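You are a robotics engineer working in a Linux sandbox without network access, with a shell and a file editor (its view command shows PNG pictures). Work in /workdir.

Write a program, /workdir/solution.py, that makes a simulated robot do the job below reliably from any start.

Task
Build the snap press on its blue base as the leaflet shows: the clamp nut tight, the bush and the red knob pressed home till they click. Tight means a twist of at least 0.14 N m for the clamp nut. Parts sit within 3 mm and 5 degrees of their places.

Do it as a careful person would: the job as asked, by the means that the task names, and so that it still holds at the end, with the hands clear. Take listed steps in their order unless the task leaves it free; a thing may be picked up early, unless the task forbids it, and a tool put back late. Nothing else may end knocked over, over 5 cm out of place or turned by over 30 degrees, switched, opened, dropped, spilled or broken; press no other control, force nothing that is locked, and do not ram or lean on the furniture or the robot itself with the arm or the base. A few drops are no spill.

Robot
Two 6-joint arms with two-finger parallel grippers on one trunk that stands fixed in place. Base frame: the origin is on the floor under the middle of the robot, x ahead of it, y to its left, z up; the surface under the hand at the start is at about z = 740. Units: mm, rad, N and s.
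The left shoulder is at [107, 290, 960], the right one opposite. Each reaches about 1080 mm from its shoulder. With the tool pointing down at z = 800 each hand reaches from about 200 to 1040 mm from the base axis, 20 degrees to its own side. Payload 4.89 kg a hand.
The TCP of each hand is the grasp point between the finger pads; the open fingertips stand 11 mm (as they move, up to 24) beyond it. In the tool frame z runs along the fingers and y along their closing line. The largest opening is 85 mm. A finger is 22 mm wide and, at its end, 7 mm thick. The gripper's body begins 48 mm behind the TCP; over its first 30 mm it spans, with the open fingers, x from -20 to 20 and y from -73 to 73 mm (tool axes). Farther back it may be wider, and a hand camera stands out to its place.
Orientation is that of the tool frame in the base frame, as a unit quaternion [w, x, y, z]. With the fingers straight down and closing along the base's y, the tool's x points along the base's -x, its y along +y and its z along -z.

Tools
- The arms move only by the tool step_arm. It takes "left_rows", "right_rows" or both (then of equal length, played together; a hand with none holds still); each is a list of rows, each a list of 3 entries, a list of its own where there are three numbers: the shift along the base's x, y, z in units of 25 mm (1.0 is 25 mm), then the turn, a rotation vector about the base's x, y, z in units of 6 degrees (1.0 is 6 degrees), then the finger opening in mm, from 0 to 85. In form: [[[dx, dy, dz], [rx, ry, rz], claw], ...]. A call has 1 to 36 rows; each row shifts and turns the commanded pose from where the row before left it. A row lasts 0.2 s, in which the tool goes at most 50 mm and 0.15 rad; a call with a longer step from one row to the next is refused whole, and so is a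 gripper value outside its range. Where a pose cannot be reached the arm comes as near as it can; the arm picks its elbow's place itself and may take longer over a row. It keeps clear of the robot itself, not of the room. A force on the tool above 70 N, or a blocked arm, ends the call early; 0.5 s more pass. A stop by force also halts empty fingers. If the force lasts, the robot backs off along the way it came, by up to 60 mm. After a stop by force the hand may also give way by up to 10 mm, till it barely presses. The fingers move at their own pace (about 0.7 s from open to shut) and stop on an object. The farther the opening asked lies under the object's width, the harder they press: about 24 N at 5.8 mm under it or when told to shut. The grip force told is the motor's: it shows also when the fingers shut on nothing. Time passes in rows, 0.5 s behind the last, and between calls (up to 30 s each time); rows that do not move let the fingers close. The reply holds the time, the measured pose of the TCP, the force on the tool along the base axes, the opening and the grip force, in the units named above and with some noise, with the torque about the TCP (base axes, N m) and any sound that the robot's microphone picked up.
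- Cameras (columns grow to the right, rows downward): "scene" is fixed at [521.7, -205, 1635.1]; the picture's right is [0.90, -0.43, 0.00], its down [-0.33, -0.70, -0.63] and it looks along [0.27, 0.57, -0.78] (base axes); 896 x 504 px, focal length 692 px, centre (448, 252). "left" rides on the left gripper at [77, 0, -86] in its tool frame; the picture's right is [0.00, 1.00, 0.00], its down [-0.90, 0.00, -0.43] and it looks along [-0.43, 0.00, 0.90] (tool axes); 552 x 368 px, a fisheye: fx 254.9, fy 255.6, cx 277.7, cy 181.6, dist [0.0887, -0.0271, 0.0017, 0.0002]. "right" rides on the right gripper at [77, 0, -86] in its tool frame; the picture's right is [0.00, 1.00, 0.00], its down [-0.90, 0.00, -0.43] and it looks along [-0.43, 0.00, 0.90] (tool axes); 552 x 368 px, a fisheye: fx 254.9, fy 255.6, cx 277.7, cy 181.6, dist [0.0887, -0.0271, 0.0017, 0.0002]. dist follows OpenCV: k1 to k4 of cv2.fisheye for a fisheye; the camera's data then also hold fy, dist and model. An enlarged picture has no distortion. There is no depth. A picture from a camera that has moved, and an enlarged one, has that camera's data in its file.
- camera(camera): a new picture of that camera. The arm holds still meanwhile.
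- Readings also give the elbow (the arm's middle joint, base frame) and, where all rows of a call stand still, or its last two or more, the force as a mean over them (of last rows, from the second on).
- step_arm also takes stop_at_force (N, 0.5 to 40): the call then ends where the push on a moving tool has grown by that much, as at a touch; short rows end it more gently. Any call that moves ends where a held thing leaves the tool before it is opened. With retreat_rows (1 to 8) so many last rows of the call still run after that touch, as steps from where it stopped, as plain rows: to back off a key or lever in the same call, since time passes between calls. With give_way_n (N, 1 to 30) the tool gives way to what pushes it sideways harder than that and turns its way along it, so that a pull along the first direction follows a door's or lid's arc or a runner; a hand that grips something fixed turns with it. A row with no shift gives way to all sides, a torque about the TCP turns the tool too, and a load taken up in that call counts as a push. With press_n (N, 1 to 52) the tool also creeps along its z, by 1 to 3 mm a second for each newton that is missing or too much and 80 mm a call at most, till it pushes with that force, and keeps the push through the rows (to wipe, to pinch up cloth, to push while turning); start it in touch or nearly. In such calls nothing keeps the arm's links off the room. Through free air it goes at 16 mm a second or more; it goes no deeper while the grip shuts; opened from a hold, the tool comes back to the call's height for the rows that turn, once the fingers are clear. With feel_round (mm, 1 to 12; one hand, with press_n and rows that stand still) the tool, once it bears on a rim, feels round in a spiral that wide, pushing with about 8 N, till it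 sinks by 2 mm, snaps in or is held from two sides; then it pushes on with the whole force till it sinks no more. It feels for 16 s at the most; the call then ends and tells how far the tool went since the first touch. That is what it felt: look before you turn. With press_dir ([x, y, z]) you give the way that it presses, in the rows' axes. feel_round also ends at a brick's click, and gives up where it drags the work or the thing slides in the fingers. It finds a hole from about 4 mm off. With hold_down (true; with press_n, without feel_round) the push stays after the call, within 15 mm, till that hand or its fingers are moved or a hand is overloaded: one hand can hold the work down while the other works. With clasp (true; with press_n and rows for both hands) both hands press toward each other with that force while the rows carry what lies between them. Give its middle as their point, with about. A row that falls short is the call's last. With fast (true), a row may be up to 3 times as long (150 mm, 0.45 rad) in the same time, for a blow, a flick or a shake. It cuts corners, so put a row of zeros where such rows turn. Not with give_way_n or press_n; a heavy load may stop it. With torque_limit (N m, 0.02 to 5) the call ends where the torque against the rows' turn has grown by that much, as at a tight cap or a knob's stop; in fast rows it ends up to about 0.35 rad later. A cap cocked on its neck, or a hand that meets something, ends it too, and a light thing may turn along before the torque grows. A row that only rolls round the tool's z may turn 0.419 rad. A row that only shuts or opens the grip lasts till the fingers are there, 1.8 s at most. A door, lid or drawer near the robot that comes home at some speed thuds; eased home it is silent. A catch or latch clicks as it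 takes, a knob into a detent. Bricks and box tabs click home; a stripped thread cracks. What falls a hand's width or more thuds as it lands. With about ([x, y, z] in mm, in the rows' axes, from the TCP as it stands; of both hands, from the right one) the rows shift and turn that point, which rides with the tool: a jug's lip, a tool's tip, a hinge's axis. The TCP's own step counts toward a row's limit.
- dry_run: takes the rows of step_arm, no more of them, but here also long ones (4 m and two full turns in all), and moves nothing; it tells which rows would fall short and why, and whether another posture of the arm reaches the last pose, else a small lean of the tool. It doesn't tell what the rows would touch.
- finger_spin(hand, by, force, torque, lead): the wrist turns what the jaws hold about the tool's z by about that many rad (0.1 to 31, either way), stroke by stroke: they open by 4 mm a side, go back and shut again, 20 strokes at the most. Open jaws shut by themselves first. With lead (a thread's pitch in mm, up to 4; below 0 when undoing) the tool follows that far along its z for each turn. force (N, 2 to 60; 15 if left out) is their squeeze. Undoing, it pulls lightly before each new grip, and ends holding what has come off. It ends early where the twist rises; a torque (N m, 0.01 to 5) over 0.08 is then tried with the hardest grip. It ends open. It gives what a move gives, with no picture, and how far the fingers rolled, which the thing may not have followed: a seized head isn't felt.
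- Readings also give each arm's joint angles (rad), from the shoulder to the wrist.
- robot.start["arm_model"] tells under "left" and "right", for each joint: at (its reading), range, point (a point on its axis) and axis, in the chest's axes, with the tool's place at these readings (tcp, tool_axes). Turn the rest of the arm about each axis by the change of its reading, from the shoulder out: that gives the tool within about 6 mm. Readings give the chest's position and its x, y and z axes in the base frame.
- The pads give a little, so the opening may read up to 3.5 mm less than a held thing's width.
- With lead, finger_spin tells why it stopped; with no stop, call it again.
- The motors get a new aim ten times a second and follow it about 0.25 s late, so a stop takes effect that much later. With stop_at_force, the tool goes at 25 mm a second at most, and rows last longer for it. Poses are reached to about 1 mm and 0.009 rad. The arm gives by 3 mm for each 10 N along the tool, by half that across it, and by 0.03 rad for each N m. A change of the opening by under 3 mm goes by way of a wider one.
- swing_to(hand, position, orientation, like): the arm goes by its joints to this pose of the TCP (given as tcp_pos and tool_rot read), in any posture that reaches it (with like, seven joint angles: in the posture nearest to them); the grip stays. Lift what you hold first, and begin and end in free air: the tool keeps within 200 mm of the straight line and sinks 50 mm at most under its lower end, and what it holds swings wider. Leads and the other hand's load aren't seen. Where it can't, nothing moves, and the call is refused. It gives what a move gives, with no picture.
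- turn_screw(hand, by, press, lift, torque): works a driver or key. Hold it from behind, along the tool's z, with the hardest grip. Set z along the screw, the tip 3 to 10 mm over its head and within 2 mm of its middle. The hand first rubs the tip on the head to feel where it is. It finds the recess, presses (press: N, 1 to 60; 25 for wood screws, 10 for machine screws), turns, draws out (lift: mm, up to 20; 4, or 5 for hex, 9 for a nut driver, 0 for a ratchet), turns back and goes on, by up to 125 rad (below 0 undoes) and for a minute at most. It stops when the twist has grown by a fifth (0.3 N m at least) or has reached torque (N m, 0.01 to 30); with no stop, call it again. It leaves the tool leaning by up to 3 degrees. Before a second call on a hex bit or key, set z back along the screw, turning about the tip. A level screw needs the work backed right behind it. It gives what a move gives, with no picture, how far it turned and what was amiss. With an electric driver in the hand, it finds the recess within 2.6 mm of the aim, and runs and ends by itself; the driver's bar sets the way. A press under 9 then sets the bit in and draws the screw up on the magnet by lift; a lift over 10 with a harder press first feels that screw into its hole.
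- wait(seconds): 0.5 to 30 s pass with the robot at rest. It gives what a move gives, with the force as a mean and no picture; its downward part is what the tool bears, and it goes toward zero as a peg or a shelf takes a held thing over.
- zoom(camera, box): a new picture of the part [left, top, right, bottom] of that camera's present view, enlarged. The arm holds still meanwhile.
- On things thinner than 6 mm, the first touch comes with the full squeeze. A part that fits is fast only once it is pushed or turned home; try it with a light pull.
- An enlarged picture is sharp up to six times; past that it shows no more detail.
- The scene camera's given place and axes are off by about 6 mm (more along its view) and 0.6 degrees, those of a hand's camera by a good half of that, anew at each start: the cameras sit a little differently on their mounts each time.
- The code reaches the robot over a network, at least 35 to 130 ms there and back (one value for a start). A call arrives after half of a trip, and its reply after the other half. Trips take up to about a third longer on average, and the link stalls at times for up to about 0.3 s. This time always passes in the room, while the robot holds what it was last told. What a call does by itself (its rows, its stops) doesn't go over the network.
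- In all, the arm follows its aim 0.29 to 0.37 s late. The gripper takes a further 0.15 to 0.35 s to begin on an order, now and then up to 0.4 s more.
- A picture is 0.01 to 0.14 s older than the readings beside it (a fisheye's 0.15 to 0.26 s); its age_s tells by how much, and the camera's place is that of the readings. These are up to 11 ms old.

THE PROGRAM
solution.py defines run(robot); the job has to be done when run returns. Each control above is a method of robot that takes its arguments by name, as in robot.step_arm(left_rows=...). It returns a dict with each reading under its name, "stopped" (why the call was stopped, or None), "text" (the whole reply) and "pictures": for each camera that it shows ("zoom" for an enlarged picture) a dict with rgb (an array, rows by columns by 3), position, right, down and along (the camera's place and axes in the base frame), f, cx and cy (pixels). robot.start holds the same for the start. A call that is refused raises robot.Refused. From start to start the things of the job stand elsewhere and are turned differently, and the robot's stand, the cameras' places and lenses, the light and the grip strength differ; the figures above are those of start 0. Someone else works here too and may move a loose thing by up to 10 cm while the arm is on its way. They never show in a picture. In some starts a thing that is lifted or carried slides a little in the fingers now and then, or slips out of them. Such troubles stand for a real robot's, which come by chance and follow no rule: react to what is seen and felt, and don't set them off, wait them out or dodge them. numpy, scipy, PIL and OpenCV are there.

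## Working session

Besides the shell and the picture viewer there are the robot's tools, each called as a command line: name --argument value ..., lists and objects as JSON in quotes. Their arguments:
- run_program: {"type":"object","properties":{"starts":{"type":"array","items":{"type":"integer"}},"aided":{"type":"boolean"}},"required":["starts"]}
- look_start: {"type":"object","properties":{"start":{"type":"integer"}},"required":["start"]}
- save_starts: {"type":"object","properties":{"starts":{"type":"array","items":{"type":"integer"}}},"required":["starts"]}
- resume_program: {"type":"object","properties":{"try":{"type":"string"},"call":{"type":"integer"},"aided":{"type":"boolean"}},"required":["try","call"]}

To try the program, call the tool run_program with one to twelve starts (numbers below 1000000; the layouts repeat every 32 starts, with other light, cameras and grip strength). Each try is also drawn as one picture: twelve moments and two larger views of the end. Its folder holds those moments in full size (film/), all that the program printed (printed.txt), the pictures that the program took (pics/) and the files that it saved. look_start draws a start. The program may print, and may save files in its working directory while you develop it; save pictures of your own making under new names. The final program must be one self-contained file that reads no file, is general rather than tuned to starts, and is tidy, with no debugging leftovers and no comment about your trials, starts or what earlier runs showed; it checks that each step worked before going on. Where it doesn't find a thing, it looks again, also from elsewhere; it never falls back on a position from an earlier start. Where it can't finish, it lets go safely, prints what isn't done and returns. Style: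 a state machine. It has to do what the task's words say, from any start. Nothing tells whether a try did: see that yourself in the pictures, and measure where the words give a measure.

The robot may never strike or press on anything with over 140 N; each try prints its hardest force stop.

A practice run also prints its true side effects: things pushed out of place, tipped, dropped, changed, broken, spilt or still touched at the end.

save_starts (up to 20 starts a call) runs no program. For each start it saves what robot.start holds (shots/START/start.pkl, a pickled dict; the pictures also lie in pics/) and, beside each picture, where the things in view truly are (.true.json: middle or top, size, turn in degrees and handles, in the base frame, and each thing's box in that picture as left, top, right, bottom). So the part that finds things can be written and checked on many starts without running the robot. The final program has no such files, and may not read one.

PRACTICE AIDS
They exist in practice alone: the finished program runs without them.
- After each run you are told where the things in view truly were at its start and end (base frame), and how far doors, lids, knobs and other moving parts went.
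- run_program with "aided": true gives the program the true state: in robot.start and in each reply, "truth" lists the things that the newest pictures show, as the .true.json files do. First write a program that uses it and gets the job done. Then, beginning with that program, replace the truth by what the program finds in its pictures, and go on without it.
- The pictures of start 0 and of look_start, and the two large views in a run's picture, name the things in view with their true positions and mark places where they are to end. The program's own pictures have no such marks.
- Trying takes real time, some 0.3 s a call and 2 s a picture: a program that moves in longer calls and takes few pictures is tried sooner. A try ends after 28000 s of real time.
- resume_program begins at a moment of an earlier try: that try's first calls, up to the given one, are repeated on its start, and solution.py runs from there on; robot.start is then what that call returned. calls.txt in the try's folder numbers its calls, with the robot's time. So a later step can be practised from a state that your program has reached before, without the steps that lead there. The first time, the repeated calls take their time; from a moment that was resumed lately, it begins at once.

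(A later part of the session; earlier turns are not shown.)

```bash
cd /workdir; wc -l src/*; cat src/00_head.py src/30_room.py
```

```text
   95 src/00_head.py
  138 src/10_shapes.py
  241 src/20_vision.py
  135 src/30_room.py
  172 src/40_arm.py
  495 src/50_eye.py
  130 src/60_plan.py
  467 src/90_job.py
 1873 total
"""Builds the snap press with the left hand, as the leaflet shows.

The hand camera is calibrated on the blue base, parts are found by fitting their outlines to
enlarged pictures, grasps and paths are checked against a model of the room, and a state
machine takes the leaflet's steps in order and checks each one. Units: mm, rad, N.
"""
import math
from dataclasses import dataclass, field

import cv2
import numpy as np
from scipy.ndimage import binary_fill_holes, map_coordinates
from scipy.optimize import least_squares
from scipy.spatial import cKDTree
from scipy.spatial.transform import Rotation
from scipy.stats import theilslopes

# --------------------------------------------------------------------------- geometry

X, Y, Z = np.eye(3)
DEG = math.pi / 180
DOWN = np.diag([-1.0, 1.0, -1.0])


def rotation(vector):
    return Rotation.from_rotvec(vector).as_matrix()


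def rotvec(matrix):
    return Rotation.from_matrix(matrix).as_rotvec()


def frame(place=(0, 0, 0), axes=np.eye(3)):
    """Homogeneous transforms; places and axes may be stacks."""
    place, axes = np.asarray(place, float), np.asarray(axes, float)
    out = np.zeros(np.broadcast_shapes(place.shape[:-1], axes.shape[:-2]) + (4, 4))
    out[..., :3, :3], out[..., :3, 3], out[..., 3, 3] = axes, place, 1
    return out


def spin(angle):
    return frame(axes=rotation(np.multiply.outer(angle, Z)))


def moved(pose, shift):
    return frame(pose[..., :3, 3] + shift, pose[..., :3, :3])


def inverse(pose):
    return np.linalg.inv(pose)


def apply(pose, points):
    return points @ np.swapaxes(pose[..., :3, :3], -1, -2) + pose[..., None, :3, 3]


def point(pose, local):
    return pose[..., :3, :3] @ np.asarray(local, float) + pose[..., :3, 3]


def length(vectors):
    return np.linalg.norm(vectors, axis=-1)


def unit(vectors):
    return vectors / np.maximum(length(vectors), 1e-9)[..., None]


def wrap(angle):
    return (angle + math.pi) % math.tau - math.pi


def angle_between(a, b):
    return np.arccos(np.clip(np.sum(a * b, -1), -1, 1))


def heading(vector):
    return math.atan2(vector[1], vector[0])


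def circle(count):
    return np.arange(count) * math.tau / count


def tool_axes(yaw, lean=(0, 0)):
    """A downward tool, turned by yaw, its tip then leant toward the given horizontal vector."""
    return rotation([lean[1], -lean[0], 0]) @ rotation(yaw * Z) @ DOWN


def yaw_and_lean(axes):
    along = axes[:, 2]
    lean = unit(along[:2]) * angle_between(along, -Z)
    return heading(rotation([-lean[1], lean[0], 0]) @ -axes[:, 0]), lean


# --------------------------------------------------------------------------- the arm's body and the room

AXIS_AT, SHOULDER_HEIGHT = np.array([60.0, 420.0]), 960.0
UPPER_ARM, FOREARM, SIDE_STEP, WRIST_LINK, TOOL_LENGTH = 425.0, 392.0, 134.0, 100.0, 242.0
ROLL_LIMIT = 2.9
CAMERA_AT = np.array([77.0, 0.0, -86.0])
WIDE = 85.0
ARM_RADII = np.array([42, 44, 56, 56, 50, 62, 52, 52, 75.0])
ARM_MARGIN, HAND_MARGIN = 11.0, 4.0  # from walls
LOOSE_MARGIN, FIXED_MARGIN = 2.5, 0.5
CLUTTER_RADIUS, CLUTTER_HEIGHT = 7.0, 40.0


def fingertip(opening):
    """How far the fingertips stand beyond the TCP."""
    return 24 - 57.15 + math.sqrt(57.15 ** 2 - (opening / 2 - 5.5) ** 2)


def hand_balls(opening):
    """The gripper as balls (x, y, z, radius) in the tool frame: those of the fingers, and the rest."""
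    side, tip, share = opening / 2, fingertip(opening), (opening - 20) / 65
    inner, outer = np.array([side + 8, tip - 44]), np.array([side + 27, tip - 50])
    knuckle, root = np.array([59 + 4 * share, -72 - 20 * share]), np.array([13, -77])
    finger = [(x, side + 3.5, tip - back, 3.5) for x in (-7.5, 0, 7.5) for back in (3.5, 10, 16, 22, 28, 34)]
    finger += [(x, side + y, tip - 1, 1) for x in (-9.5, 9.5) for y in (1, 6)]
    finger += [(x, side + 9, tip - back, 4.5) for x in (-3, 3) for back in (11, 19, 27, 35)]
    links = [(x, *at, 8) for x in (-12, 0, 12) for at in np.linspace(inner, root, 4)]
    links += [(x, *at, 9) for x in (-6, 6) for at in np.linspace(inner, outer, 3)[1:]]
    links += [(x, *at, 9) for x in (-6, 6) for at in np.linspace(outer, knuckle, 4)[1:]]
    links += [(0, 14, -69, 21), (0, 28, -84, 21), (0, 48, -88, 15), (-42, 8, -98, 21)]
    body = [(0, 0, -112, 41), (82, 0, -100, 24), (55, 0, -118, 17), (-42, 0, -118, 22)]
    mirror = np.array([1, -1, 1, 1])
    return np.vstack([finger, finger * mirror]), np.vstack([links, links * mirror, body])


def arm_posture(tools, spare=0):
    """For tool poses: the centres of the arm's balls, the last joint's angle, and what is in reach."""
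    along = tools[..., :3, 2]
    wrist = tools[..., :3, 3] - TOOL_LENGTH * along
    plan = wrist[..., :2] - AXIS_AT
    turn = np.arctan2(plan[..., 1], plan[..., 0]) + np.arcsin(np.minimum(SIDE_STEP / length(plan), 1))
    ahead = np.stack([np.cos(turn), np.sin(turn), 0 * turn], -1)
    across = np.cross(Z, ahead)
    link = unit(np.cross(along, across))
    bend = wrist - WRIST_LINK * link
    end = bend + SIDE_STEP * across
    shoulder = np.array([*AXIS_AT, SHOULDER_HEIGHT])
    span = length(end - shoulder)
    lift = np.arccos(np.clip((span ** 2 + UPPER_ARM ** 2 - FOREARM ** 2) / (2 * span * UPPER_ARM), -1, 1))
    line = unit(end - shoulder)
    elbow = shoulder + UPPER_ARM * (np.cos(lift)[..., None] * line + np.sin(lift)[..., None] * np.cross(line, across))
    roll = np.arctan2(np.sum(np.cross(link, tools[..., :3, 0]) * along, -1), -np.sum(link * tools[..., :3, 0], -1))
    reachable = ((span < UPPER_ARM + FOREARM - 12 - spare) & (span > 200) & (np.sum((end - shoulder) * ahead, -1) > 110)
                 & (np.abs(roll) < ROLL_LIMIT - spare / 30) & (np.abs(np.sum(along * across, -1)) < 0.9))
    balls = [wrist + 95 * along, wrist + 50 * along, wrist, bend, (bend + end) / 2, end,
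             (2 * end + elbow) / 3, (end + 2 * elbow) / 3, elbow]
    return np.stack(balls, -2), roll, reachable


class Room:
    """What is known of the table, its bounds and the things on it."""

    def __init__(self):
        self.table = 740.0
        self.front = self.right = -math.inf
        self.walls = []     # convex bodies, each a list of faces: (point, outward normal)
        self.things = {}    # shape: pose
        self.fixed = {BASE}
        self.clutter = np.zeros((0, 2))

    def wall_distance(self, points):
        distances = [np.max([(points - at) @ normal for at, normal in faces], 0) for faces in self.walls]
        return np.min(distances + [np.full(points.shape[:-1], 1e3)], 0)

    def on_table(self, points, margin):
        return ((self.wall_distance(points) > margin) & (points[..., 0] > self.front + margin)
                & (points[..., 1] > self.right))

    def gaps(self, centres, radii, things):
        """For each set of balls, its least gap to the given things, less their margins."""
        gaps = np.full(centres.shape[:-1], 60.0)
        radii = np.broadcast_to(radii, gaps.shape)
        for shape, pose in things.items():
            near = length(centres - point(pose, shape.middle)) - radii < shape.reach + 30
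            found = shape.distance(apply(inverse(pose), centres[near])) - radii[near]
            gaps[near] = np.minimum(gaps[near], found - (FIXED_MARGIN if shape in self.fixed else LOOSE_MARGIN))
        return gaps.min(-1)

    def clutter_gaps(self, centres, radii):
        gaps = np.full(centres.shape[:-1], 60.0)
        radii = np.broadcast_to(radii, gaps.shape)
        over = centres[..., 2] - self.table - CLUTTER_HEIGHT
        low = over - radii < 20
        if len(self.clutter) and low.any():
            aside = cKDTree(self.clutter).query(centres[low][:, :2])[0] - CLUTTER_RADIUS
            gaps[low] = np.hypot(np.maximum(aside, 0), np.maximum(over[low], 0)) - radii[low]
        return gaps.min(-1)

    def without(self, shape):
        return {other: pose for other, pose in self.things.items() if other is not shape}

    def allows(self, tools, balls, spare=0):
        """Which tool poses are in reach with the arm and the hand clear of the table and the walls."""
        arm, _, allowed = arm_posture(tools, spare)
        for centres, radii, floor, margin in ((arm, ARM_RADII, 15, ARM_MARGIN + spare),
                                              (apply(tools, balls[:, :3]), balls[:, 3], 1.2, HAND_MARGIN + spare / 2)):
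            allowed &= (self.wall_distance(centres) - radii).min(-1) > margin
            allowed &= (centres[..., 2] - radii).min(-1) > self.table + floor
        return allowed

    def tool_gaps(self, tools, balls, things):
        """The gaps of the hand and the arm to things and to clutter."""
        centres = np.concatenate([apply(tools, balls[:, :3]), arm_posture(tools)[0]], -2)
        radii = np.concatenate([balls[:, 3], ARM_RADII + 8])
        return self.gaps(centres, radii, things), self.clutter_gaps(centres, radii)

    def floors(self):
        """Heights on which a loose part may lie, each with the thing that makes it, if any."""
        floors = [(self.table, None), (self.table + PLATE_TOP, BASE)]
        floors += [(self.things[shape][2, 3] + shape.height, shape) for shape in (HEAD, BLOCK) if shape in self.things]
        return [(height, shape) for height, shape in floors if shape is None or shape in self.things]

    def free_spots(self, shape, near):
        """Places on the table where a part can be set down and gripped again, the best first."""
        steps = np.arange(-240, 241, 20.0)
        spots = self.things[BASE][:3, 3] + np.stack(np.meshgrid(steps, steps, [15.0]), -1).reshape(-1, 3)
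        upright = frame(spots, tool_axes(0))
        spots = spots[self.on_table(spots, 90) & self.allows(moved(upright, 25 * Y), hand_balls(WIDE)[1])]
        radius = np.array([shape.reach + 20])
        room = np.minimum(self.gaps(spots[:, None], radius, self.without(shape)),
                          self.clutter_gaps(spots[:, None], radius))
        worth = np.minimum(room, 28) - 0.04 * length(spots - near)
        return [spots[k, :2] for k in np.argsort(-worth) if room[k] > -8]
```

```bash
cd /workdir; cat src/40_arm.py
```

```text
# --------------------------------------------------------------------------- moving

ROW_SHIFT, ROW_TURN = 28.0, 0.12
TOUCH = 3.0


class Setback(Exception):
    """A move or a check did not go as planned."""


def glide(poses, roll_turns=0):
    """Even rows through tool poses; lean and yaw are blended apart, so that the yaw can go the long way."""
    marks = np.array([[*pose[:3, 3], yaw, *lean] for pose in poses for yaw, lean in [yaw_and_lean(pose[:3, :3])]])
    marks[:, 3] = np.unwrap(marks[:, 3])
    marks[len(marks) // 2:, 3] += math.tau * roll_turns
    rows = []
    for start, end in zip(marks, marks[1:]):
        change = end - start
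        count = math.ceil(max(length(change[:3]) / ROW_SHIFT, (abs(change[3]) + length(change[4:])) / ROW_TURN, 1e-3))
        rows += [frame(mark[:3], tool_axes(mark[3], mark[4:])) for mark in np.linspace(start, end, count + 1)[1:]]
    return np.array(rows)


class Arm:
    """The left arm. Rows are relative to the commanded pose, so that pose is tracked here."""

    def __init__(self, robot, room):
        self.robot, self.room = robot, room
        self.reply = robot.start
        self.command = self.pose
        self.opening = WIDE
        self.held = None
        self.width = 0       # that of the held part, across the jaws
        self.in_hand = None  # the held part's pose in the tool frame
        self.clicks = 0      # snap fits heard to take, less those heard to let go

    @property
    def pose(self):
        w, *vector = self.reply["left_tool_rot"]
        return frame(self.reply["left_tcp_pos"], Rotation.from_quat([*vector, w]).as_matrix())

    @property
    def gap(self):
        return self.reply["left_finger_gap"]

    @property
    def part(self):
        return self.pose @ self.in_hand

    @property
    def gripping(self):
        return self.width - 4 < self.gap < self.width + 2

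    def still_pinches(self):
        """Gives the fingers time to shut, and tells whether anything is left between them."""
        self.note(self.robot.wait(seconds=0.7))
        return self.opening == 0 and self.gap > 4

    def note(self, reply):
        self.reply = reply
        heard = " ".join(line for line in reply["text"].split("\n") if line.startswith("heard"))
        self.clicks = max(self.clicks + heard.count("snap") + heard.count("click") - heard.count("pop"), 0)

    def play(self, poses, still=0, **options):
        """Runs one row for each pose; tells whether a touch ended them."""
        poses = [*poses, *[poses[-1]] * still]
        for first in range(0, len(poses), 36):
            start, batch = self.command, poses[first:first + 36]
            rows = [[list((b[:3, 3] - a[:3, 3]) / 25), list(rotvec(b[:3, :3] @ a[:3, :3].T) / (6 * DEG)), self.opening]
                    for a, b in zip([start, *batch], batch)]
            self.note(self.robot.step_arm(left_rows=rows, **options))
            stopped = self.reply["stopped"] or ""
            touched = "stop_at_force" in options and "as was asked" in stopped
            if touched:
                way = unit(batch[-1][:3, 3] - start[:3, 3])
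                self.command = moved(start, way * ((self.pose[:3, 3] - start[:3, 3]) @ way))
            elif stopped or "press_n" in options or "out of reach" in self.reply["text"]:
                self.command = self.pose
            else:
                self.command = batch[-1]
            if self.held and not self.gripping:
                raise Setback(f"the {self.held.name} left the fingers")
            if touched:
                return True
            if stopped and "press_n" not in options:
                raise Setback(stopped)
        return False

    def go(self, pose, still=0):
        self.play(glide([self.command, pose]), still)

    def rise(self, by):
        """Goes straight up, as far of the way as the arm reaches."""
        tries = moved(self.command, np.linspace(by, 0, 6)[:, None] * Z)
        self.go(tries[np.argmax(arm_posture(tries)[2])])

    def settle(self, pose, at=(0, 0, 0), counted=(1, 1, 1)):
        """Goes to a pose and takes out the error that the joints' friction leaves at a point of the tool."""
        self.go(pose, still=1)
        for _ in range(4):
            error = (point(pose, at) - point(self.pose, at)) * counted
            if length(error) < 0.45:
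                break
            self.go(moved(self.command, 0.6 * error))

    def probe(self, shift, force=TOUCH, pace=5.0):
        """Moves along a straight line till something pushes back; tells whether it did."""
        shares = np.linspace(0, 1, math.ceil(length(shift) / pace) + 1)[1:]
        return self.play(moved(self.command, shares[:, None] * shift), stop_at_force=force)

    def lower_to(self, height, force=TOUCH, pace=5.0):
        return self.probe(min(height - self.pose[2, 3], -0.1) * Z, force, pace)

    def feel_down(self, force, width):
        self.play([self.command], still=1, press_n=force, feel_round=width, press_dir=[0, 0, -1])

    def set_fingers(self, opening):
        self.opening = opening
        self.play([self.command])

    def let_go(self, opening):
        self.held = None
        self.set_fingers(opening)

    def load(self):
        """Points that fill the held part, in the tool frame."""
        low, high = self.held.points.min(0), self.held.points.max(0)
        grid = np.stack(np.meshgrid(*[np.linspace(a, b, int((b - a) / 8) + 2) for a, b in zip(low, high)]), -1)
        grid = grid.reshape(-1, 3)
        return apply(self.in_hand, grid[self.held.distance(grid) < 3])

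    def lift_clear(self, up=Z):
        """Lifts the held part till it is out of whatever it stands in or on."""
        heights = np.arange(0, 110, 2.0)
        swept = apply(moved(self.pose, np.outer(heights, up)), self.load())
        caught = self.room.gaps(swept, 0, self.room.without(self.held)) < 1
        if self.probe(max(heights[caught].max(initial=0) + 10, 30) * up, force=14):
            raise Setback(f"the {self.held.name} is caught on something")

    def route(self, goal):
        """The lowest arched way to a pose that keeps clear of the room, or None."""
        room, start = self.room, self.command
        hand = np.vstack(hand_balls(self.width if self.held else self.opening))
        balls = np.vstack([hand, np.pad(self.load(), ((0, 0), (0, 1)))]) if self.held else hand
        things = room.without(self.held)
        ends = np.minimum(*room.tool_gaps(np.array([start, goal]), balls, things))
        low, high = sorted((start[2, 3], goal[2, 3]))
        heights = [high + lift for lift in (0, 25, 55, 90, 140, 200)]
        arches = [(start[2, 3], goal[2, 3], 0), ((low + high) / 2, high, 0), *[(h, h, 0) for h in heights]]
        arches += [(h, h, back) for back in (50, 120) for h in heights[1::2]]
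        for first, second, back in arches:
            tops = [moved(end, max(h - end[2, 3], 0) * Z - back * unit(X + Y))
                    for end, h in ((start, first), (goal, second))]
            for turns in (0, 1, -1):
                rows = glide([start, *tops, goal], turns)
                if np.abs(np.diff(arm_posture(np.array([start, *rows]))[1])).max() > 1:
                    continue
                tried = np.concatenate([rows, frame((rows[1:, :3, 3] + rows[:-1, :3, 3]) / 2, rows[1:, :3, :3])])
                away = np.array([length(tried[:, :3, 3] - end[:3, 3]) for end in (start, goal)])
                needed = np.minimum((ends[:, None] - 1 + 0.15 * away).min(0), 14)
                allowed = room.allows(tried, hand) | (away[0] < 30)
                if allowed.all() and (np.minimum(*room.tool_gaps(tried, balls, things)) >= needed).all():
                    return rows
        return None

    def travel(self, goal, still=0):
        rows = self.route(goal)
        if rows is None:
            raise Setback("there is no clear way for the arm")
        self.play(rows, still)
```

```bash
cd /workdir; cat src/60_plan.py src/90_job.py
```

```text
# --------------------------------------------------------------------------- choosing grips

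PLAY, LEAST_PLAY = 14.0, 7.0  # how much wider than a part the fingers open
MOST_LEAN = 62 * DEG
HEAD_GRIPS = {-16.0: 0.0, 8.0: 1.0, -38.0: 1.0, 34.0: 2.5}  # places along the head, and their costs
CANTS = np.array([0, 5, -5, 10, -10, 16, -16]) * DEG       # how far the fingers may tip the head as they shut


def grips(shape):
    """Tool poses in a part's frame whose pads close on its band, with their costs."""
    tip, (_, links) = fingertip(shape.width), hand_balls(shape.width)
    band = np.linspace(*shape.band, 15)[:, None] * Z
    choices = [(pitch, depth, side, 0, 0.06 * abs(side)) for pitch in np.arange(-170, 181, 10) * DEG
               for depth in (-3, 0.8, 2, 3.2, 4.5, 6, 8, 11) for side in (0, -3.5, 3.5, -6, 6, -8.5, 8.5)]
    if not shape.is_round:
        choices = [(*choice[:3], *place) for choice in choices if not choice[2] for place in HEAD_GRIPS.items()]
    pitch, depth, side, along, costs = np.array(choices).T
    pitched = frame(band.mean(0), rotation(pitch[:, None] * Y) @ DOWN)
    tools = pitched @ frame(-np.outer(side, X) - np.outer(tip - depth, Z))
    on_pad = apply(inverse(tools), band)
    touching = ((np.abs(on_pad[..., 0]) < 10.3) & (on_pad[..., 2] < tip - 0.3)).mean(1)
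    tools = moved(tools, np.outer(along, X))
    free = (shape.distance(apply(tools, links[:, :3])) - links[:, 3]).min(1) > 1
    usable = free & (touching * np.ptp(shape.band) > 4.3)
    return tools[usable], (costs + 4 * (1 - touching) + np.exp(-depth / 4))[usable]


def endwise_grips(shape):
    """Tool poses in a part's frame that close on its top and its bottom, with their costs."""
    depths = np.array([7, 3, -1]) if shape.is_round else np.array([-6, -9])  # of the fingertips, past its axis
    axes = np.column_stack([np.cross(Z, -X), Z, -X])
    tools = frame(shape.middle + np.outer(fingertip(shape.height) - depths, X), axes)
    costs = np.exp((depths.min() - depths) / 4)
    if shape.is_round:
        return tools, costs
    return np.concatenate([spin(side * math.pi / 2) @ tools for side in (1, -1)]), np.tile(costs, 2)


def alike(shape, pose):
    """The poses in which a part, or its grip, is the same as in the given one."""
    if shape.is_round and abs(pose[2, 2]) < 0.98:
        pose = pose @ spin(heading(pose[2, :2]))
    poses = pose @ spin(circle(24 if shape.is_round else 1))
    if shape.reversible and pose[2, 2] < 0.5:
        poses = np.concatenate([poses, shape.upside_down(poses)])
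    return poses


def stance_costs(room, shape, tools, width, play, headroom, most_lean=MOST_LEAN):
    """The cost of taking or leaving a part with each of these tool poses; infinite where it cannot be done."""
    flat = tools.reshape(-1, 4, 4)
    lean = angle_between(flat[:, :3, 2], -Z)
    shut, ajar = (np.vstack(hand_balls(opening)) for opening in (width, width + play))
    checks = [(shut, 0), (ajar, 0), (ajar, 20), (ajar, headroom)]
    left = np.flatnonzero(lean < most_lean + 0.01)
    for balls, height in checks[:2] + checks[3:]:
        left = left[room.allows(moved(flat[left], height * Z), balls, spare=5)]
    gaps, clutter = np.min([room.tool_gaps(moved(flat[left], height * Z), balls, room.without(shape))
                            for balls, height in checks[:3]], 0)
    costs = np.full(len(flat), math.inf)
    costs[left] = np.where(gaps > 0, (lean[left] / (30 * DEG)) ** 2 + 1.5 * np.exp(-gaps.clip(0) / 5)
                           + 5 * np.exp(-clutter.clip(-3) / 3) + 0.1 * arm_posture(flat[left])[1] ** 2, math.inf)
    return costs.reshape(tools.shape[:-2])


@dataclass
class Move:
    """A part taken with one tool pose and brought to a goal: its seat, or a spot on the table."""
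    width: float
    play: float
    tool: np.ndarray
    in_hand: np.ndarray
    goal: np.ndarray
    to_seat: bool


class Planner:
    """Chooses how to take one part from where it lies or, once it is held, where to leave it."""

    def __init__(self, room, shape, arm, play=PLAY, endwise=False):
        self.room, self.shape, self.play = room, shape, play
        if arm.held:
            self.width, self.pose, self.grips = arm.width, arm.part, inverse(arm.in_hand)[None]
            self.tools, self.costs = arm.command[None, None], np.zeros((1, 1))
            return
        self.width, self.pose = shape.height if endwise else shape.width, room.things[shape]
        self.grips, costs = endwise_grips(shape) if endwise else grips(shape)
        poses = alike(shape, self.pose)
        if not shape.is_round:
            self.grips = np.concatenate([self.grips, self.grips @ spin(math.pi)])
            costs = np.tile(costs, 2) + 25 * np.abs(CANTS)[:, None]
            twists = [np.r_[abs(cant) * shape.width / 2 * Z, cant * self.pose[:3, 0]] for cant in CANTS]
            poses = np.array([nudged(self.pose, point(self.pose, shape.middle), twist) for twist in twists])
        self.tools = poses[:, None] @ self.grips
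        likeness = np.sum(self.tools[..., :3, :3] * arm.command[:3, :3], (-1, -2))
        turning = np.arccos(np.clip((likeness - 1) / 2, -1, 1))
        self.costs = stance_costs(room, shape, self.tools, self.width, play, 45) + costs + 0.25 * np.sqrt(turning)

    def to(self, goals, headroom, most_lean, to_seat):
        """The cheapest move to one of the goals, or None."""
        costs = self.costs[:1] if to_seat and not self.shape.is_round else self.costs
        usable = np.flatnonzero(np.isfinite(costs.min(0)))
        if not len(usable):
            return None
        leaving = stance_costs(self.room, self.shape, goals[:, None] @ self.grips[usable],
                               self.width, PLAY, headroom, most_lean)
        totals = costs[:, usable].min(0) + 1.3 * leaving.min(0)
        if not np.isfinite(totals).any():
            return None
        k = np.argmin(totals)
        tool = self.tools[np.argmin(costs[:, usable[k]]), usable[k]]
        goal = goals[np.argmin(leaving[:, k])]
        return Move(self.width, self.play, tool, inverse(self.grips[usable[k]]), goal, to_seat)

    def to_table(self):
        """A move to a free spot, on which the part ends as nearly upright as can be."""
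        shape, room = self.shape, self.room
        spots = room.free_spots(shape, self.pose[:3, 3])[:9:4]
        for tilt in sorted(shape.rests + shape.tips):
            for spot in spots:
                poses = np.array([shape.resting(spot, room.table, yaw, tilt, hinge)
                                  for yaw in circle(12) for hinge in shape.hinges(tilt)])
                if tilt and shape.is_round:
                    poses = np.concatenate([poses, poses @ spin(math.pi)])
                move = self.to(poses, 30, MOST_LEAN, False)
                if move:
                    return move
        return None


# --------------------------------------------------------------------------- the job

NUT_PITCH, NUT_SNUG, NUT_TIGHT = 1.25, 0.2, 0.3  # mm, N m, N m
HOVER = 22.0  # how far over its way in a carried part is looked at
PUSHES = (5, 6, 8, 11, 16, 24)
PECKS = [(0, 0)] * 4 + [(r * math.cos(a), r * math.sin(a)) for r in (0.9, 1.7) for a in circle(5) * 2 + r]
TRIES_EACH_STEP = 16
SURVEY = [(-150, -140), (70, -140), (70, 150), (-150, 140)]
WIDER_SURVEY = [(0, 0), (-120, 0), (110, 0), (0, 200), (0, -200), (-300, 150), (-300, -100), (-100, -330), (120, -330)]


@dataclass
class Step:
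    """One of the leaflet's steps. Heights are those of the part over its seat."""
    shape: Shape
    onto: Shape
    seat: tuple       # in the frame of what it goes onto
    clear: float      # the height from which it is let down
    caught: float     # the height under which it is guided, and may be let go
    lean: float       # degrees that the tool may lean
    pecks: int = 0    # light tries before the hand feels round for the way in
    clicks: int = 0   # snap fits that hold once the step is done
    aside: float = 2.6  # how far off the seat's axis the part may be seen


HEAD_FOOT = PLATE_TOP + SPACER.height
STEPS = [
    Step(DIE, BASE, (*PIN_AT, PLATE_TOP), clear=PIN_TOP - PLATE_TOP, caught=3, lean=50, pecks=1),
    Step(SPACER, BASE, (*COLUMN_AT, PLATE_TOP), clear=STUD_TOP - PLATE_TOP, caught=30, lean=50, pecks=1),
    Step(HEAD, BASE, (COLUMN_AT[0] - SQUARE_AT[0], 0, HEAD_FOOT), clear=STUD_TOP - HEAD_FOOT, caught=4, lean=40),
    Step(NUT, BASE, (*COLUMN_AT, HEAD_FOOT + HEAD.height), clear=13.5, caught=9.8, lean=40, pecks=1),
    Step(BUSH, HEAD, (*BORE_AT, HEAD.height - FLANGE_FOOT), clear=FLANGE_FOOT, caught=12, lean=30, pecks=2, clicks=1),
    Step(SPRING, BUSH, (0, 0, BUSH.height), clear=0, caught=2.5, lean=50, pecks=len(PECKS), clicks=1, aside=1.9),
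    Step(RAM, BUSH, (0, 0, BUSH.height + SPRING.height - COLLAR_FOOT), clear=COLLAR_FOOT, caught=25, lean=60,
         pecks=3, clicks=1),
    Step(KNOB, RAM, (0, 0, COLLAR_TOP), clear=RAM.height - COLLAR_TOP, caught=9, lean=40, pecks=len(PECKS), clicks=2)]


class GiveUp(Exception):
    """The job cannot be finished."""


class Job:
    """The state machine: each state is a method that returns the next one."""

    def __init__(self, robot):
        self.robot = robot
        self.room = Room()
        self.arm = Arm(robot, self.room)
        self.eye = Eye(robot, self.arm, self.room)
        self.mapped = False
        self.done = 0          # steps finished
        self.tries = 0         # setbacks and detours since the job last got further than before
        self.furthest = 0
        self.wanted = None     # the part to be moved next
        self.last_seen = None
        self.move = None
        self.on_press = False  # the step's part was left over its seat and is still to be checked
        self.nut_tight = False

    @property
    def step(self):
        return STEPS[self.done]

    def seat(self, step):
        things = self.room.things
        return frame(point(things[step.onto], step.seat), things[BASE if step.onto is BASE else HEAD][:3, :3])

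    def run(self):
        state = self.park_right_arm
        while state:
            trace("==", state.__name__, self.wanted)
            try:
                state = state()
            except (Setback, self.robot.Refused) as trouble:
                print(f"setback: {trouble}")
                trace("SETBACK", trouble)
                state = self.after_setback(state)
            except GiveUp as trouble:
                print(f"giving up: {trouble}")
                state = self.give_up
        for step in STEPS[self.done:]:
            print(f"not done: the {step.shape.name}")
        if self.done == len(STEPS):
            print("the press is built")

    def after_setback(self, state):
        self.tries += 1
        if state == self.withdraw:
            return None
        if state == self.give_up:
            return self.withdraw
        return self.recover if self.tries <= TRIES_EACH_STEP else self.give_up

    # ---- getting to know the room

    def park_right_arm(self):
        shift = (np.array([400, -300, 1120]) - self.arm.reply["right_tcp_pos"]) / 25 / 14
        self.arm.note(self.robot.step_arm(right_rows=[[list(shift), [0, 0, 0], WIDE]] * 14))
        return self.map_room

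    def map_room(self):
        """Finds the table's bounds and the base from high up; each new try looks from elsewhere."""
        self.eye.overviews = []
        aside = 45 * ((self.tries + 1) % 3 - 1)
        for ahead in (450, 680 + aside):
            self.arm.go(frame([ahead, 290 - abs(aside), 1090], tool_axes(aside * DEG / 3)), still=2)
            self.eye.overviews.append(self.eye.wide())
        self.eye.map_bounds()
        self.eye.find_base()
        self.eye.calibrate()
        return self.survey

    def survey(self):
        """Finds the parts round the base."""
        for offset in SURVEY:
            if self.eye.look_at(self.room.things[BASE][:3, 3] + (*offset, 0), 290, yaw=0):
                self.eye.overviews.append(self.eye.scan())
        self.eye.map_bounds()
        trace(self.room.front, self.room.walls[0][0][0], self.room.walls[1][0][0], self.room.walls[1][1][0], self.room.things[BASE])
        self.mapped, self.tries = True, 0
        return self.choose

    # ---- fetching a part

    def choose(self):
        """Takes up the step's part, unless another one lies in its way on the base."""
        if self.done == len(STEPS):
            return self.withdraw
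        if self.tries > TRIES_EACH_STEP:
            raise GiveUp(f"the {self.step.shape.name} took too many tries")
        self.arm.opening = WIDE
        base, in_the_way = inverse(self.room.things[BASE]), []
        for shape, pose in self.room.things.items():
            x, y, z = point(base @ pose, shape.middle)
            if shape not in (*self.room.fixed, self.step.shape, BLOCK) and abs(x) < 85 and abs(y) < 45:
                in_the_way += [shape] * bool(HEAD not in self.room.fixed or z > HEAD_FOOT)
        self.wanted = (in_the_way + [self.step.shape])[0]
        return self.approach if self.wanted in self.room.things else self.search

    def search(self):
        """Looks round, nearest first where the part was last seen; then again from two other sides."""
        middle = self.room.things[BASE][:3, 3]
        places = [middle + (*offset, 0) for offset in SURVEY + WIDER_SURVEY]
        if self.last_seen is not None:
            last = np.array([*self.last_seen[:2], self.room.table])
            places = [last] + sorted(places, key=lambda place: length(place - last))
        if self.wanted is RAM and BLOCK in self.room.things:
            places.insert(0, point(self.room.things[BLOCK], (*RAM_AT[:2], 40)))
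        for yaw in (0, -1.6, 1.6):
            for place in places:
                if self.eye.look_at(place, 290, yaw):
                    self.eye.scan()
                    if yaw and self.wanted not in self.room.things:
                        self.eye.hunt(self.wanted)
                if self.wanted in self.room.things:
                    return self.choose
        raise GiveUp(f"the {self.wanted.name} is nowhere to be seen")

    def plan(self):
        """The best move for the wanted part: to its seat or else to the table, with ever tighter grips."""
        shape, step = self.wanted, self.step
        ways = [(PLAY, False), (LEAST_PLAY, False)] + [(PLAY, True), (LEAST_PLAY, True)] * (shape is not RAM)
        for play, endwise in ways:
            planner, move = Planner(self.room, shape, self.arm, play, endwise), None
            if shape is step.shape and not endwise:
                move = planner.to(alike(shape, self.seat(step)), step.clear + HOVER, step.lean * DEG, True)
            move = move or planner.to_table()
            if move:
                trace("plan", shape, play, endwise, "pick", move.tool, "goal", move.goal, move.to_seat, "place", move.goal @ inverse(move.in_hand))
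                return move
        return None

    def make_room(self):
        """Takes up the nearest neighbour of a part that the fingers cannot get at, or else looks at them anew."""
        room, shape = self.room, self.wanted
        self.tries += 1
        body = apply(room.things[shape], shape.points)
        gaps = {other: room.gaps(body, 0, {other: pose}) for other, pose in room.without(shape).items()
                if other not in (*room.fixed, BLOCK)}
        neighbours = [other for other in sorted(gaps, key=gaps.get) if gaps[other] < 40]
        for self.wanted in neighbours:
            if self.tries <= TRIES_EACH_STEP and self.plan():
                return self.approach
        for other in neighbours:
            self.eye.forget(other)
        raise Setback(f"there is no room to grip the {shape.name}")

    def approach(self):
        """Goes over the part and looks again from there, till the view bears the plan out."""
        arm, eye, shape = self.arm, self.eye, self.wanted
        if shape is HEAD and abs(self.room.things[HEAD][2, 2]) < 0.3:
            eye.find_label()
        self.move = self.plan()
        for _ in range(4):
            self.last_seen = point(self.room.things[shape], shape.middle)
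            hovers = self.move and moved(self.move.tool, np.outer([45, 60, 80, 105, 135], Z))
            if not (self.move and eye.visit(hovers)) and not eye.look_at(self.last_seen, 200):
                raise Setback(f"the {shape.name} cannot be reached")
            if not eye.confirm(shape):
                eye.forget(shape)
            eye.scan()
            if shape not in self.room.things:
                self.tries += 1
                return self.choose
            self.move = self.plan()
            if self.move is None:
                return self.make_room
            turn = length(rotvec(self.move.tool[:3, :3] @ arm.command[:3, :3].T))
            if turn < 0.3 and length((self.move.tool - arm.command)[:2, 3]) < 15:
                return self.pick
        raise Setback(f"the {shape.name} is not where it seemed")

    def pick(self):
        """Feels its way down round the part, shuts the fingers, checks their gap and lifts."""
        arm, move, shape = self.arm, self.move, self.wanted
        arm.width, arm.opening = move.width, move.width + move.play
        over = arm.command[2, 3] - move.tool[2, 3]
        arm.go(moved(move.tool, over * Z))
        arm.settle(moved(move.tool, max(over - 10, 35) * Z), counted=(1, 1, 0))
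        if arm.lower_to(move.tool[2, 3], force=4, pace=4) and arm.pose[2, 3] > move.tool[2, 3] + 2:
            raise Setback(f"something is in the way of the fingers at the {shape.name}")
        arm.settle(move.tool)
        arm.set_fingers(0)
        if not arm.gripping:
            raise Setback(f"the fingers missed the {shape.name}")
        aside = point(inverse(arm.pose), move.tool[:3, 3]) * (1, 0, 1)
        arm.held, arm.in_hand = shape, moved(move.in_hand, aside)
        del self.room.things[shape]
        arm.lift_clear()
        return self.fit if move.to_seat else self.set_down

    # ---- bringing it to its place

    def tool_for(self, goal):
        """The tool pose that brings the held part to a goal; a round part need not turn about its axis."""
        part = self.arm.part
        if self.arm.held.is_round:
            swing = np.cross(part[:3, 2], goal[:3, 2])
            goal = frame(goal[:3, 3], rotation(unit(swing) * angle_between(part[:3, 2], goal[:3, 2])) @ part[:3, :3])
        return goal @ inverse(self.arm.in_hand)

    def release(self):
        arm, shape = self.arm, self.arm.held
        self.room.things[shape] = arm.part
        self.last_seen = point(arm.part, shape.middle)
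        arm.let_go(arm.width + PLAY)
        if abs(arm.command[2, 1]) > 0.4:  # the part leans on the lower finger, and is eased off it
            arm.play(moved(arm.command, np.outer(np.arange(-4, -33, -4), arm.command[:3, 2])))
        arm.rise(45)

    def set_down(self):
        """Leaves the held part on the table, to be gripped anew, and looks how it has come to lie."""
        arm, goal, shape = self.arm, self.move.goal, self.arm.held
        arm.travel(moved(goal, 25 * Z) @ inverse(arm.in_hand), still=1)
        self.eye.check_hold()
        tool = self.tool_for(goal)
        if not self.room.allows(tool, np.vstack(hand_balls(arm.width))):
            tool = moved(arm.command, -25 * Z)
        arm.go(moved(tool, 12 * Z))
        arm.lower_to(tool[2, 3] - 4, pace=1.5)
        self.release()
        self.tries += 1
        if self.eye.look_at(self.last_seen, 220):
            self.eye.forget(shape)
            self.eye.scan()
        return self.choose

    def fit(self):
        """Lines the part up over its seat and lets it down; where it catches, tries round about."""
        arm, step, goal = self.arm, self.step, self.move.goal
        up, mouth = goal[:3, 2], (*SQUARE_AT, 0) if step.shape is HEAD else (0, 0, 0)
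        arm.travel(moved(goal, (step.clear + HOVER) * up) @ inverse(arm.in_hand), still=1)
        self.on_press = True
        trim, start = np.zeros(3), step.clear + 5  # trim offsets the joints' friction on the way down
        for attempt, peck in enumerate(PECKS[:step.pecks + 4]):
            self.eye.check_hold()
            askew = length(np.cross(up, point(arm.part, mouth) - point(goal, mouth))) > 3.5
            if askew and self.height() < step.clear + 8:
                arm.go(moved(arm.command, (step.clear + 10 - self.height()) * up), still=1)
                self.eye.check_hold()
                start = step.clear + 5
            tool, at = moved(self.tool_for(goal), (*peck, 0)), point(arm.in_hand, mouth)
            ends = moved(tool, np.outer([0, step.clear + 12], up))
            if not self.room.allows(ends, hand_balls(arm.width)[1]).all():
                raise Setback(f"the {step.shape.name} has swung too far in the fingers")
            for height in (start,) if attempt else (start + 3, start):
                arm.go(moved(tool, height * up + trim), still=1)
                if not attempt:
                    trim -= 0.8 * np.cross(up, np.cross(point(arm.pose, at) - point(tool, at), up))
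            arm.go(moved(tool, (start - 1.5) * up + trim))
            arm.probe(-(start + 1.5) * up, force=5, pace=2)
            miss = np.cross(up, np.cross(point(arm.pose, at) - point(tool, at), up))
            trim -= 0.8 * miss
            trace("lowered", self.height(), miss)
            if self.height() > step.caught and attempt >= step.pecks:
                arm.feel_down(8, 3 + attempt - step.pecks)
                trace("felt", self.height(), point(arm.part, mouth) - point(goal, mouth))
            if self.height() <= step.caught and (step.clear or length(miss) < 0.7 or attempt > 2):
                self.release()
                return self.check
            start = max(self.height(), 0) + 6
            arm.go(moved(arm.command, 8 * up), still=1)
        raise Setback(f"the {step.shape.name} does not go in")

    def height(self):
        return self.arm.part[2, 3] - self.move.goal[2, 3]

    # ---- making it fast, and checking it

    def examine(self, step, heights=(0,)):
        """Measures a step's part on the press; gives its height over its seat, or None if it is not in line."""
        seat = self.seat(step)
        self.arm.opening = WIDE
        rating, pose = self.eye.measure(step.shape, seat, heights)
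        if rating < (RECOGNISED if step.shape.colour == "steel" else CLEAR):
            self.eye.forget(step.shape)
            return None
        self.room.things[step.shape] = pose
        *aside, height = point(inverse(seat), pose[:3, 3])
        in_line = math.hypot(*aside) < step.aside and angle_between(pose[:3, 2], seat[:3, 2]) < 4.5 * DEG
        return height if in_line else None

    def check(self):
        """A step is done once its part is seen on its seat, and is tight or has clicked where it has to."""
        step = self.step
        height = self.examine(step, np.arange(-18 * (step.shape is RAM), step.caught + 3, 1.5))
        if height is not None and height < step.caught + 3:
            if step.shape is NUT and not (self.nut_tight and height < 2.5):
                return self.tighten
            if self.arm.clicks < step.clicks:
                return self.press_home
            if abs(height) < 3.3:
                return self.accept
        self.on_press = False
        raise Setback(f"the {step.shape.name} is not on its seat")

    def accept(self):
        self.room.fixed.add(self.step.shape)
        if self.step.shape is NUT:
            rating, pose = self.eye.measure(HEAD, self.room.things[HEAD])
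            if rating > RECOGNISED:
                self.room.things[HEAD] = pose
        self.done, self.last_seen, self.on_press = self.done + 1, None, False
        if self.done > self.furthest:
            self.furthest, self.tries = self.done, 0
        return self.choose

    def stand_over(self, place, opening):
        """Brings the upright tool's fingertips to a place over the press."""
        arm = self.arm
        arm.opening = opening
        tools = np.array([frame(place + fingertip(opening) * Z, tool_axes(yaw)) for yaw in (0, 1, -1, 2, -2)])
        tool = tools[np.argmax(self.room.allows(tools, hand_balls(opening)[1], spare=5))]
        arm.travel(tool)
        arm.settle(tool, counted=(1, 1, 0))
        return tool

    def spin_nut(self, by, torque):
        """Turns the nut on; tells whether the twist rose to the torque."""
        self.arm.note(self.robot.finger_spin(hand="left", by=by, force=15, torque=torque, lead=NUT_PITCH))
        self.arm.command = self.arm.pose
        return "rose to the torque" in self.arm.reply["text"]

    def tighten(self):
        """Runs the nut down its thread till the twist rises, then turns it on to the final torque."""
        arm, self.nut_tight = self.arm, False
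        foot = np.array([*self.seat(self.step)[:2, 3], self.room.things[NUT][2, 3]])
        tool = self.stand_over(foot + (NUT.height + 14) * Z, NUT.width + PLAY)
        grip = frame(foot + (3.5 + fingertip(NUT.width)) * Z, tool[:3, :3])
        if arm.lower_to(grip[2, 3], force=4, pace=3):
            raise Setback("the fingers do not get round the clamp nut")
        arm.settle(grip)
        if not any(self.spin_nut(16, NUT_SNUG) for _ in range(3)):
            raise Setback("the clamp nut does not tighten")
        self.spin_nut(1.5, NUT_TIGHT)
        self.nut_tight, self.tries = True, self.tries + 1
        arm.rise(45)
        return self.check

    def press_home(self):
        """Pushes on the topmost part, gently at first, till all snap fits under it have clicked."""
        arm, step = self.arm, self.step
        top = point(self.room.things[step.shape], step.shape.height * Z)
        tool = self.stand_over(top + 12 * Z, 0)
        for force in PUSHES:
            arm.probe(-(step.caught + 25) * Z, force=force, pace=1.5)
            arm.go(tool)
            if arm.clicks >= step.clicks:
                return self.check
        raise Setback(f"the {step.shape.name} does not click home")

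    # ---- when something has gone wrong

    def free_hand(self):
        """Opens an empty hand and lifts it; a part that it has lost is to be looked for below."""
        arm = self.arm
        if arm.held:
            self.last_seen = point(arm.part, arm.held.middle)
        arm.let_go(min(max(arm.gap, arm.opening) + PLAY / 2, WIDE))
        arm.rise(45)

    def put_aside(self):
        """Plans where the held part can be set down; tells whether there is such a place."""
        arm = self.arm
        self.on_press = False
        arm.lift_clear()
        self.eye.check_hold()
        self.move = Planner(self.room, arm.held, arm).to_table()
        return self.move is not None

    def recover(self):
        arm = self.arm
        if not self.mapped:
            return self.map_room
        if arm.held and arm.gripping:
            if not self.put_aside():
                raise GiveUp(f"there is no place for the {arm.held.name}")
            return self.set_down
        if arm.held and arm.still_pinches():
            return self.follow_slip
        self.free_hand()
        return self.check if self.on_press else self.review

    def follow_slip(self):
        """The part hangs by a thinner place: it is set back if it is over its old spot, else carried on."""
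        arm, move = self.arm, self.move
        arm.width = arm.gap
        if length((arm.pose - move.tool)[:2, 3]) > 10:
            self.eye.check_hold()
            return self.fit if move.to_seat else self.set_down
        arm.lower_to(move.tool[2, 3], pace=2)
        self.free_hand()
        return self.choose

    def review(self):
        """Takes back the last step if its part has been knocked off its seat."""
        if self.done and STEPS[self.done - 1].shape in (DIE, SPRING, RAM):
            last = STEPS[self.done - 1]
            height = self.examine(last)
            if height is None or abs(height) > 3.3:
                self.room.fixed.discard(last.shape)
                self.done -= 1
                return self.review
        return self.choose

    def give_up(self):
        """Leaves whatever is held on the table."""
        arm = self.arm
        if arm.held and arm.gripping and self.put_aside():
            self.set_down()
        return self.withdraw

    def withdraw(self):
        """Takes the open hand clear of the press."""
        arm = self.arm
        if arm.held and arm.gripping:
            arm.lower_to(self.room.table)
        self.free_hand()
        arm.opening = WIDE
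        if self.mapped:
            arm.travel(frame([self.room.things[BASE][0, 3] - 180, 280, 1060], tool_axes(0)))
        return None


def run(robot):
    Job(robot).run()
```

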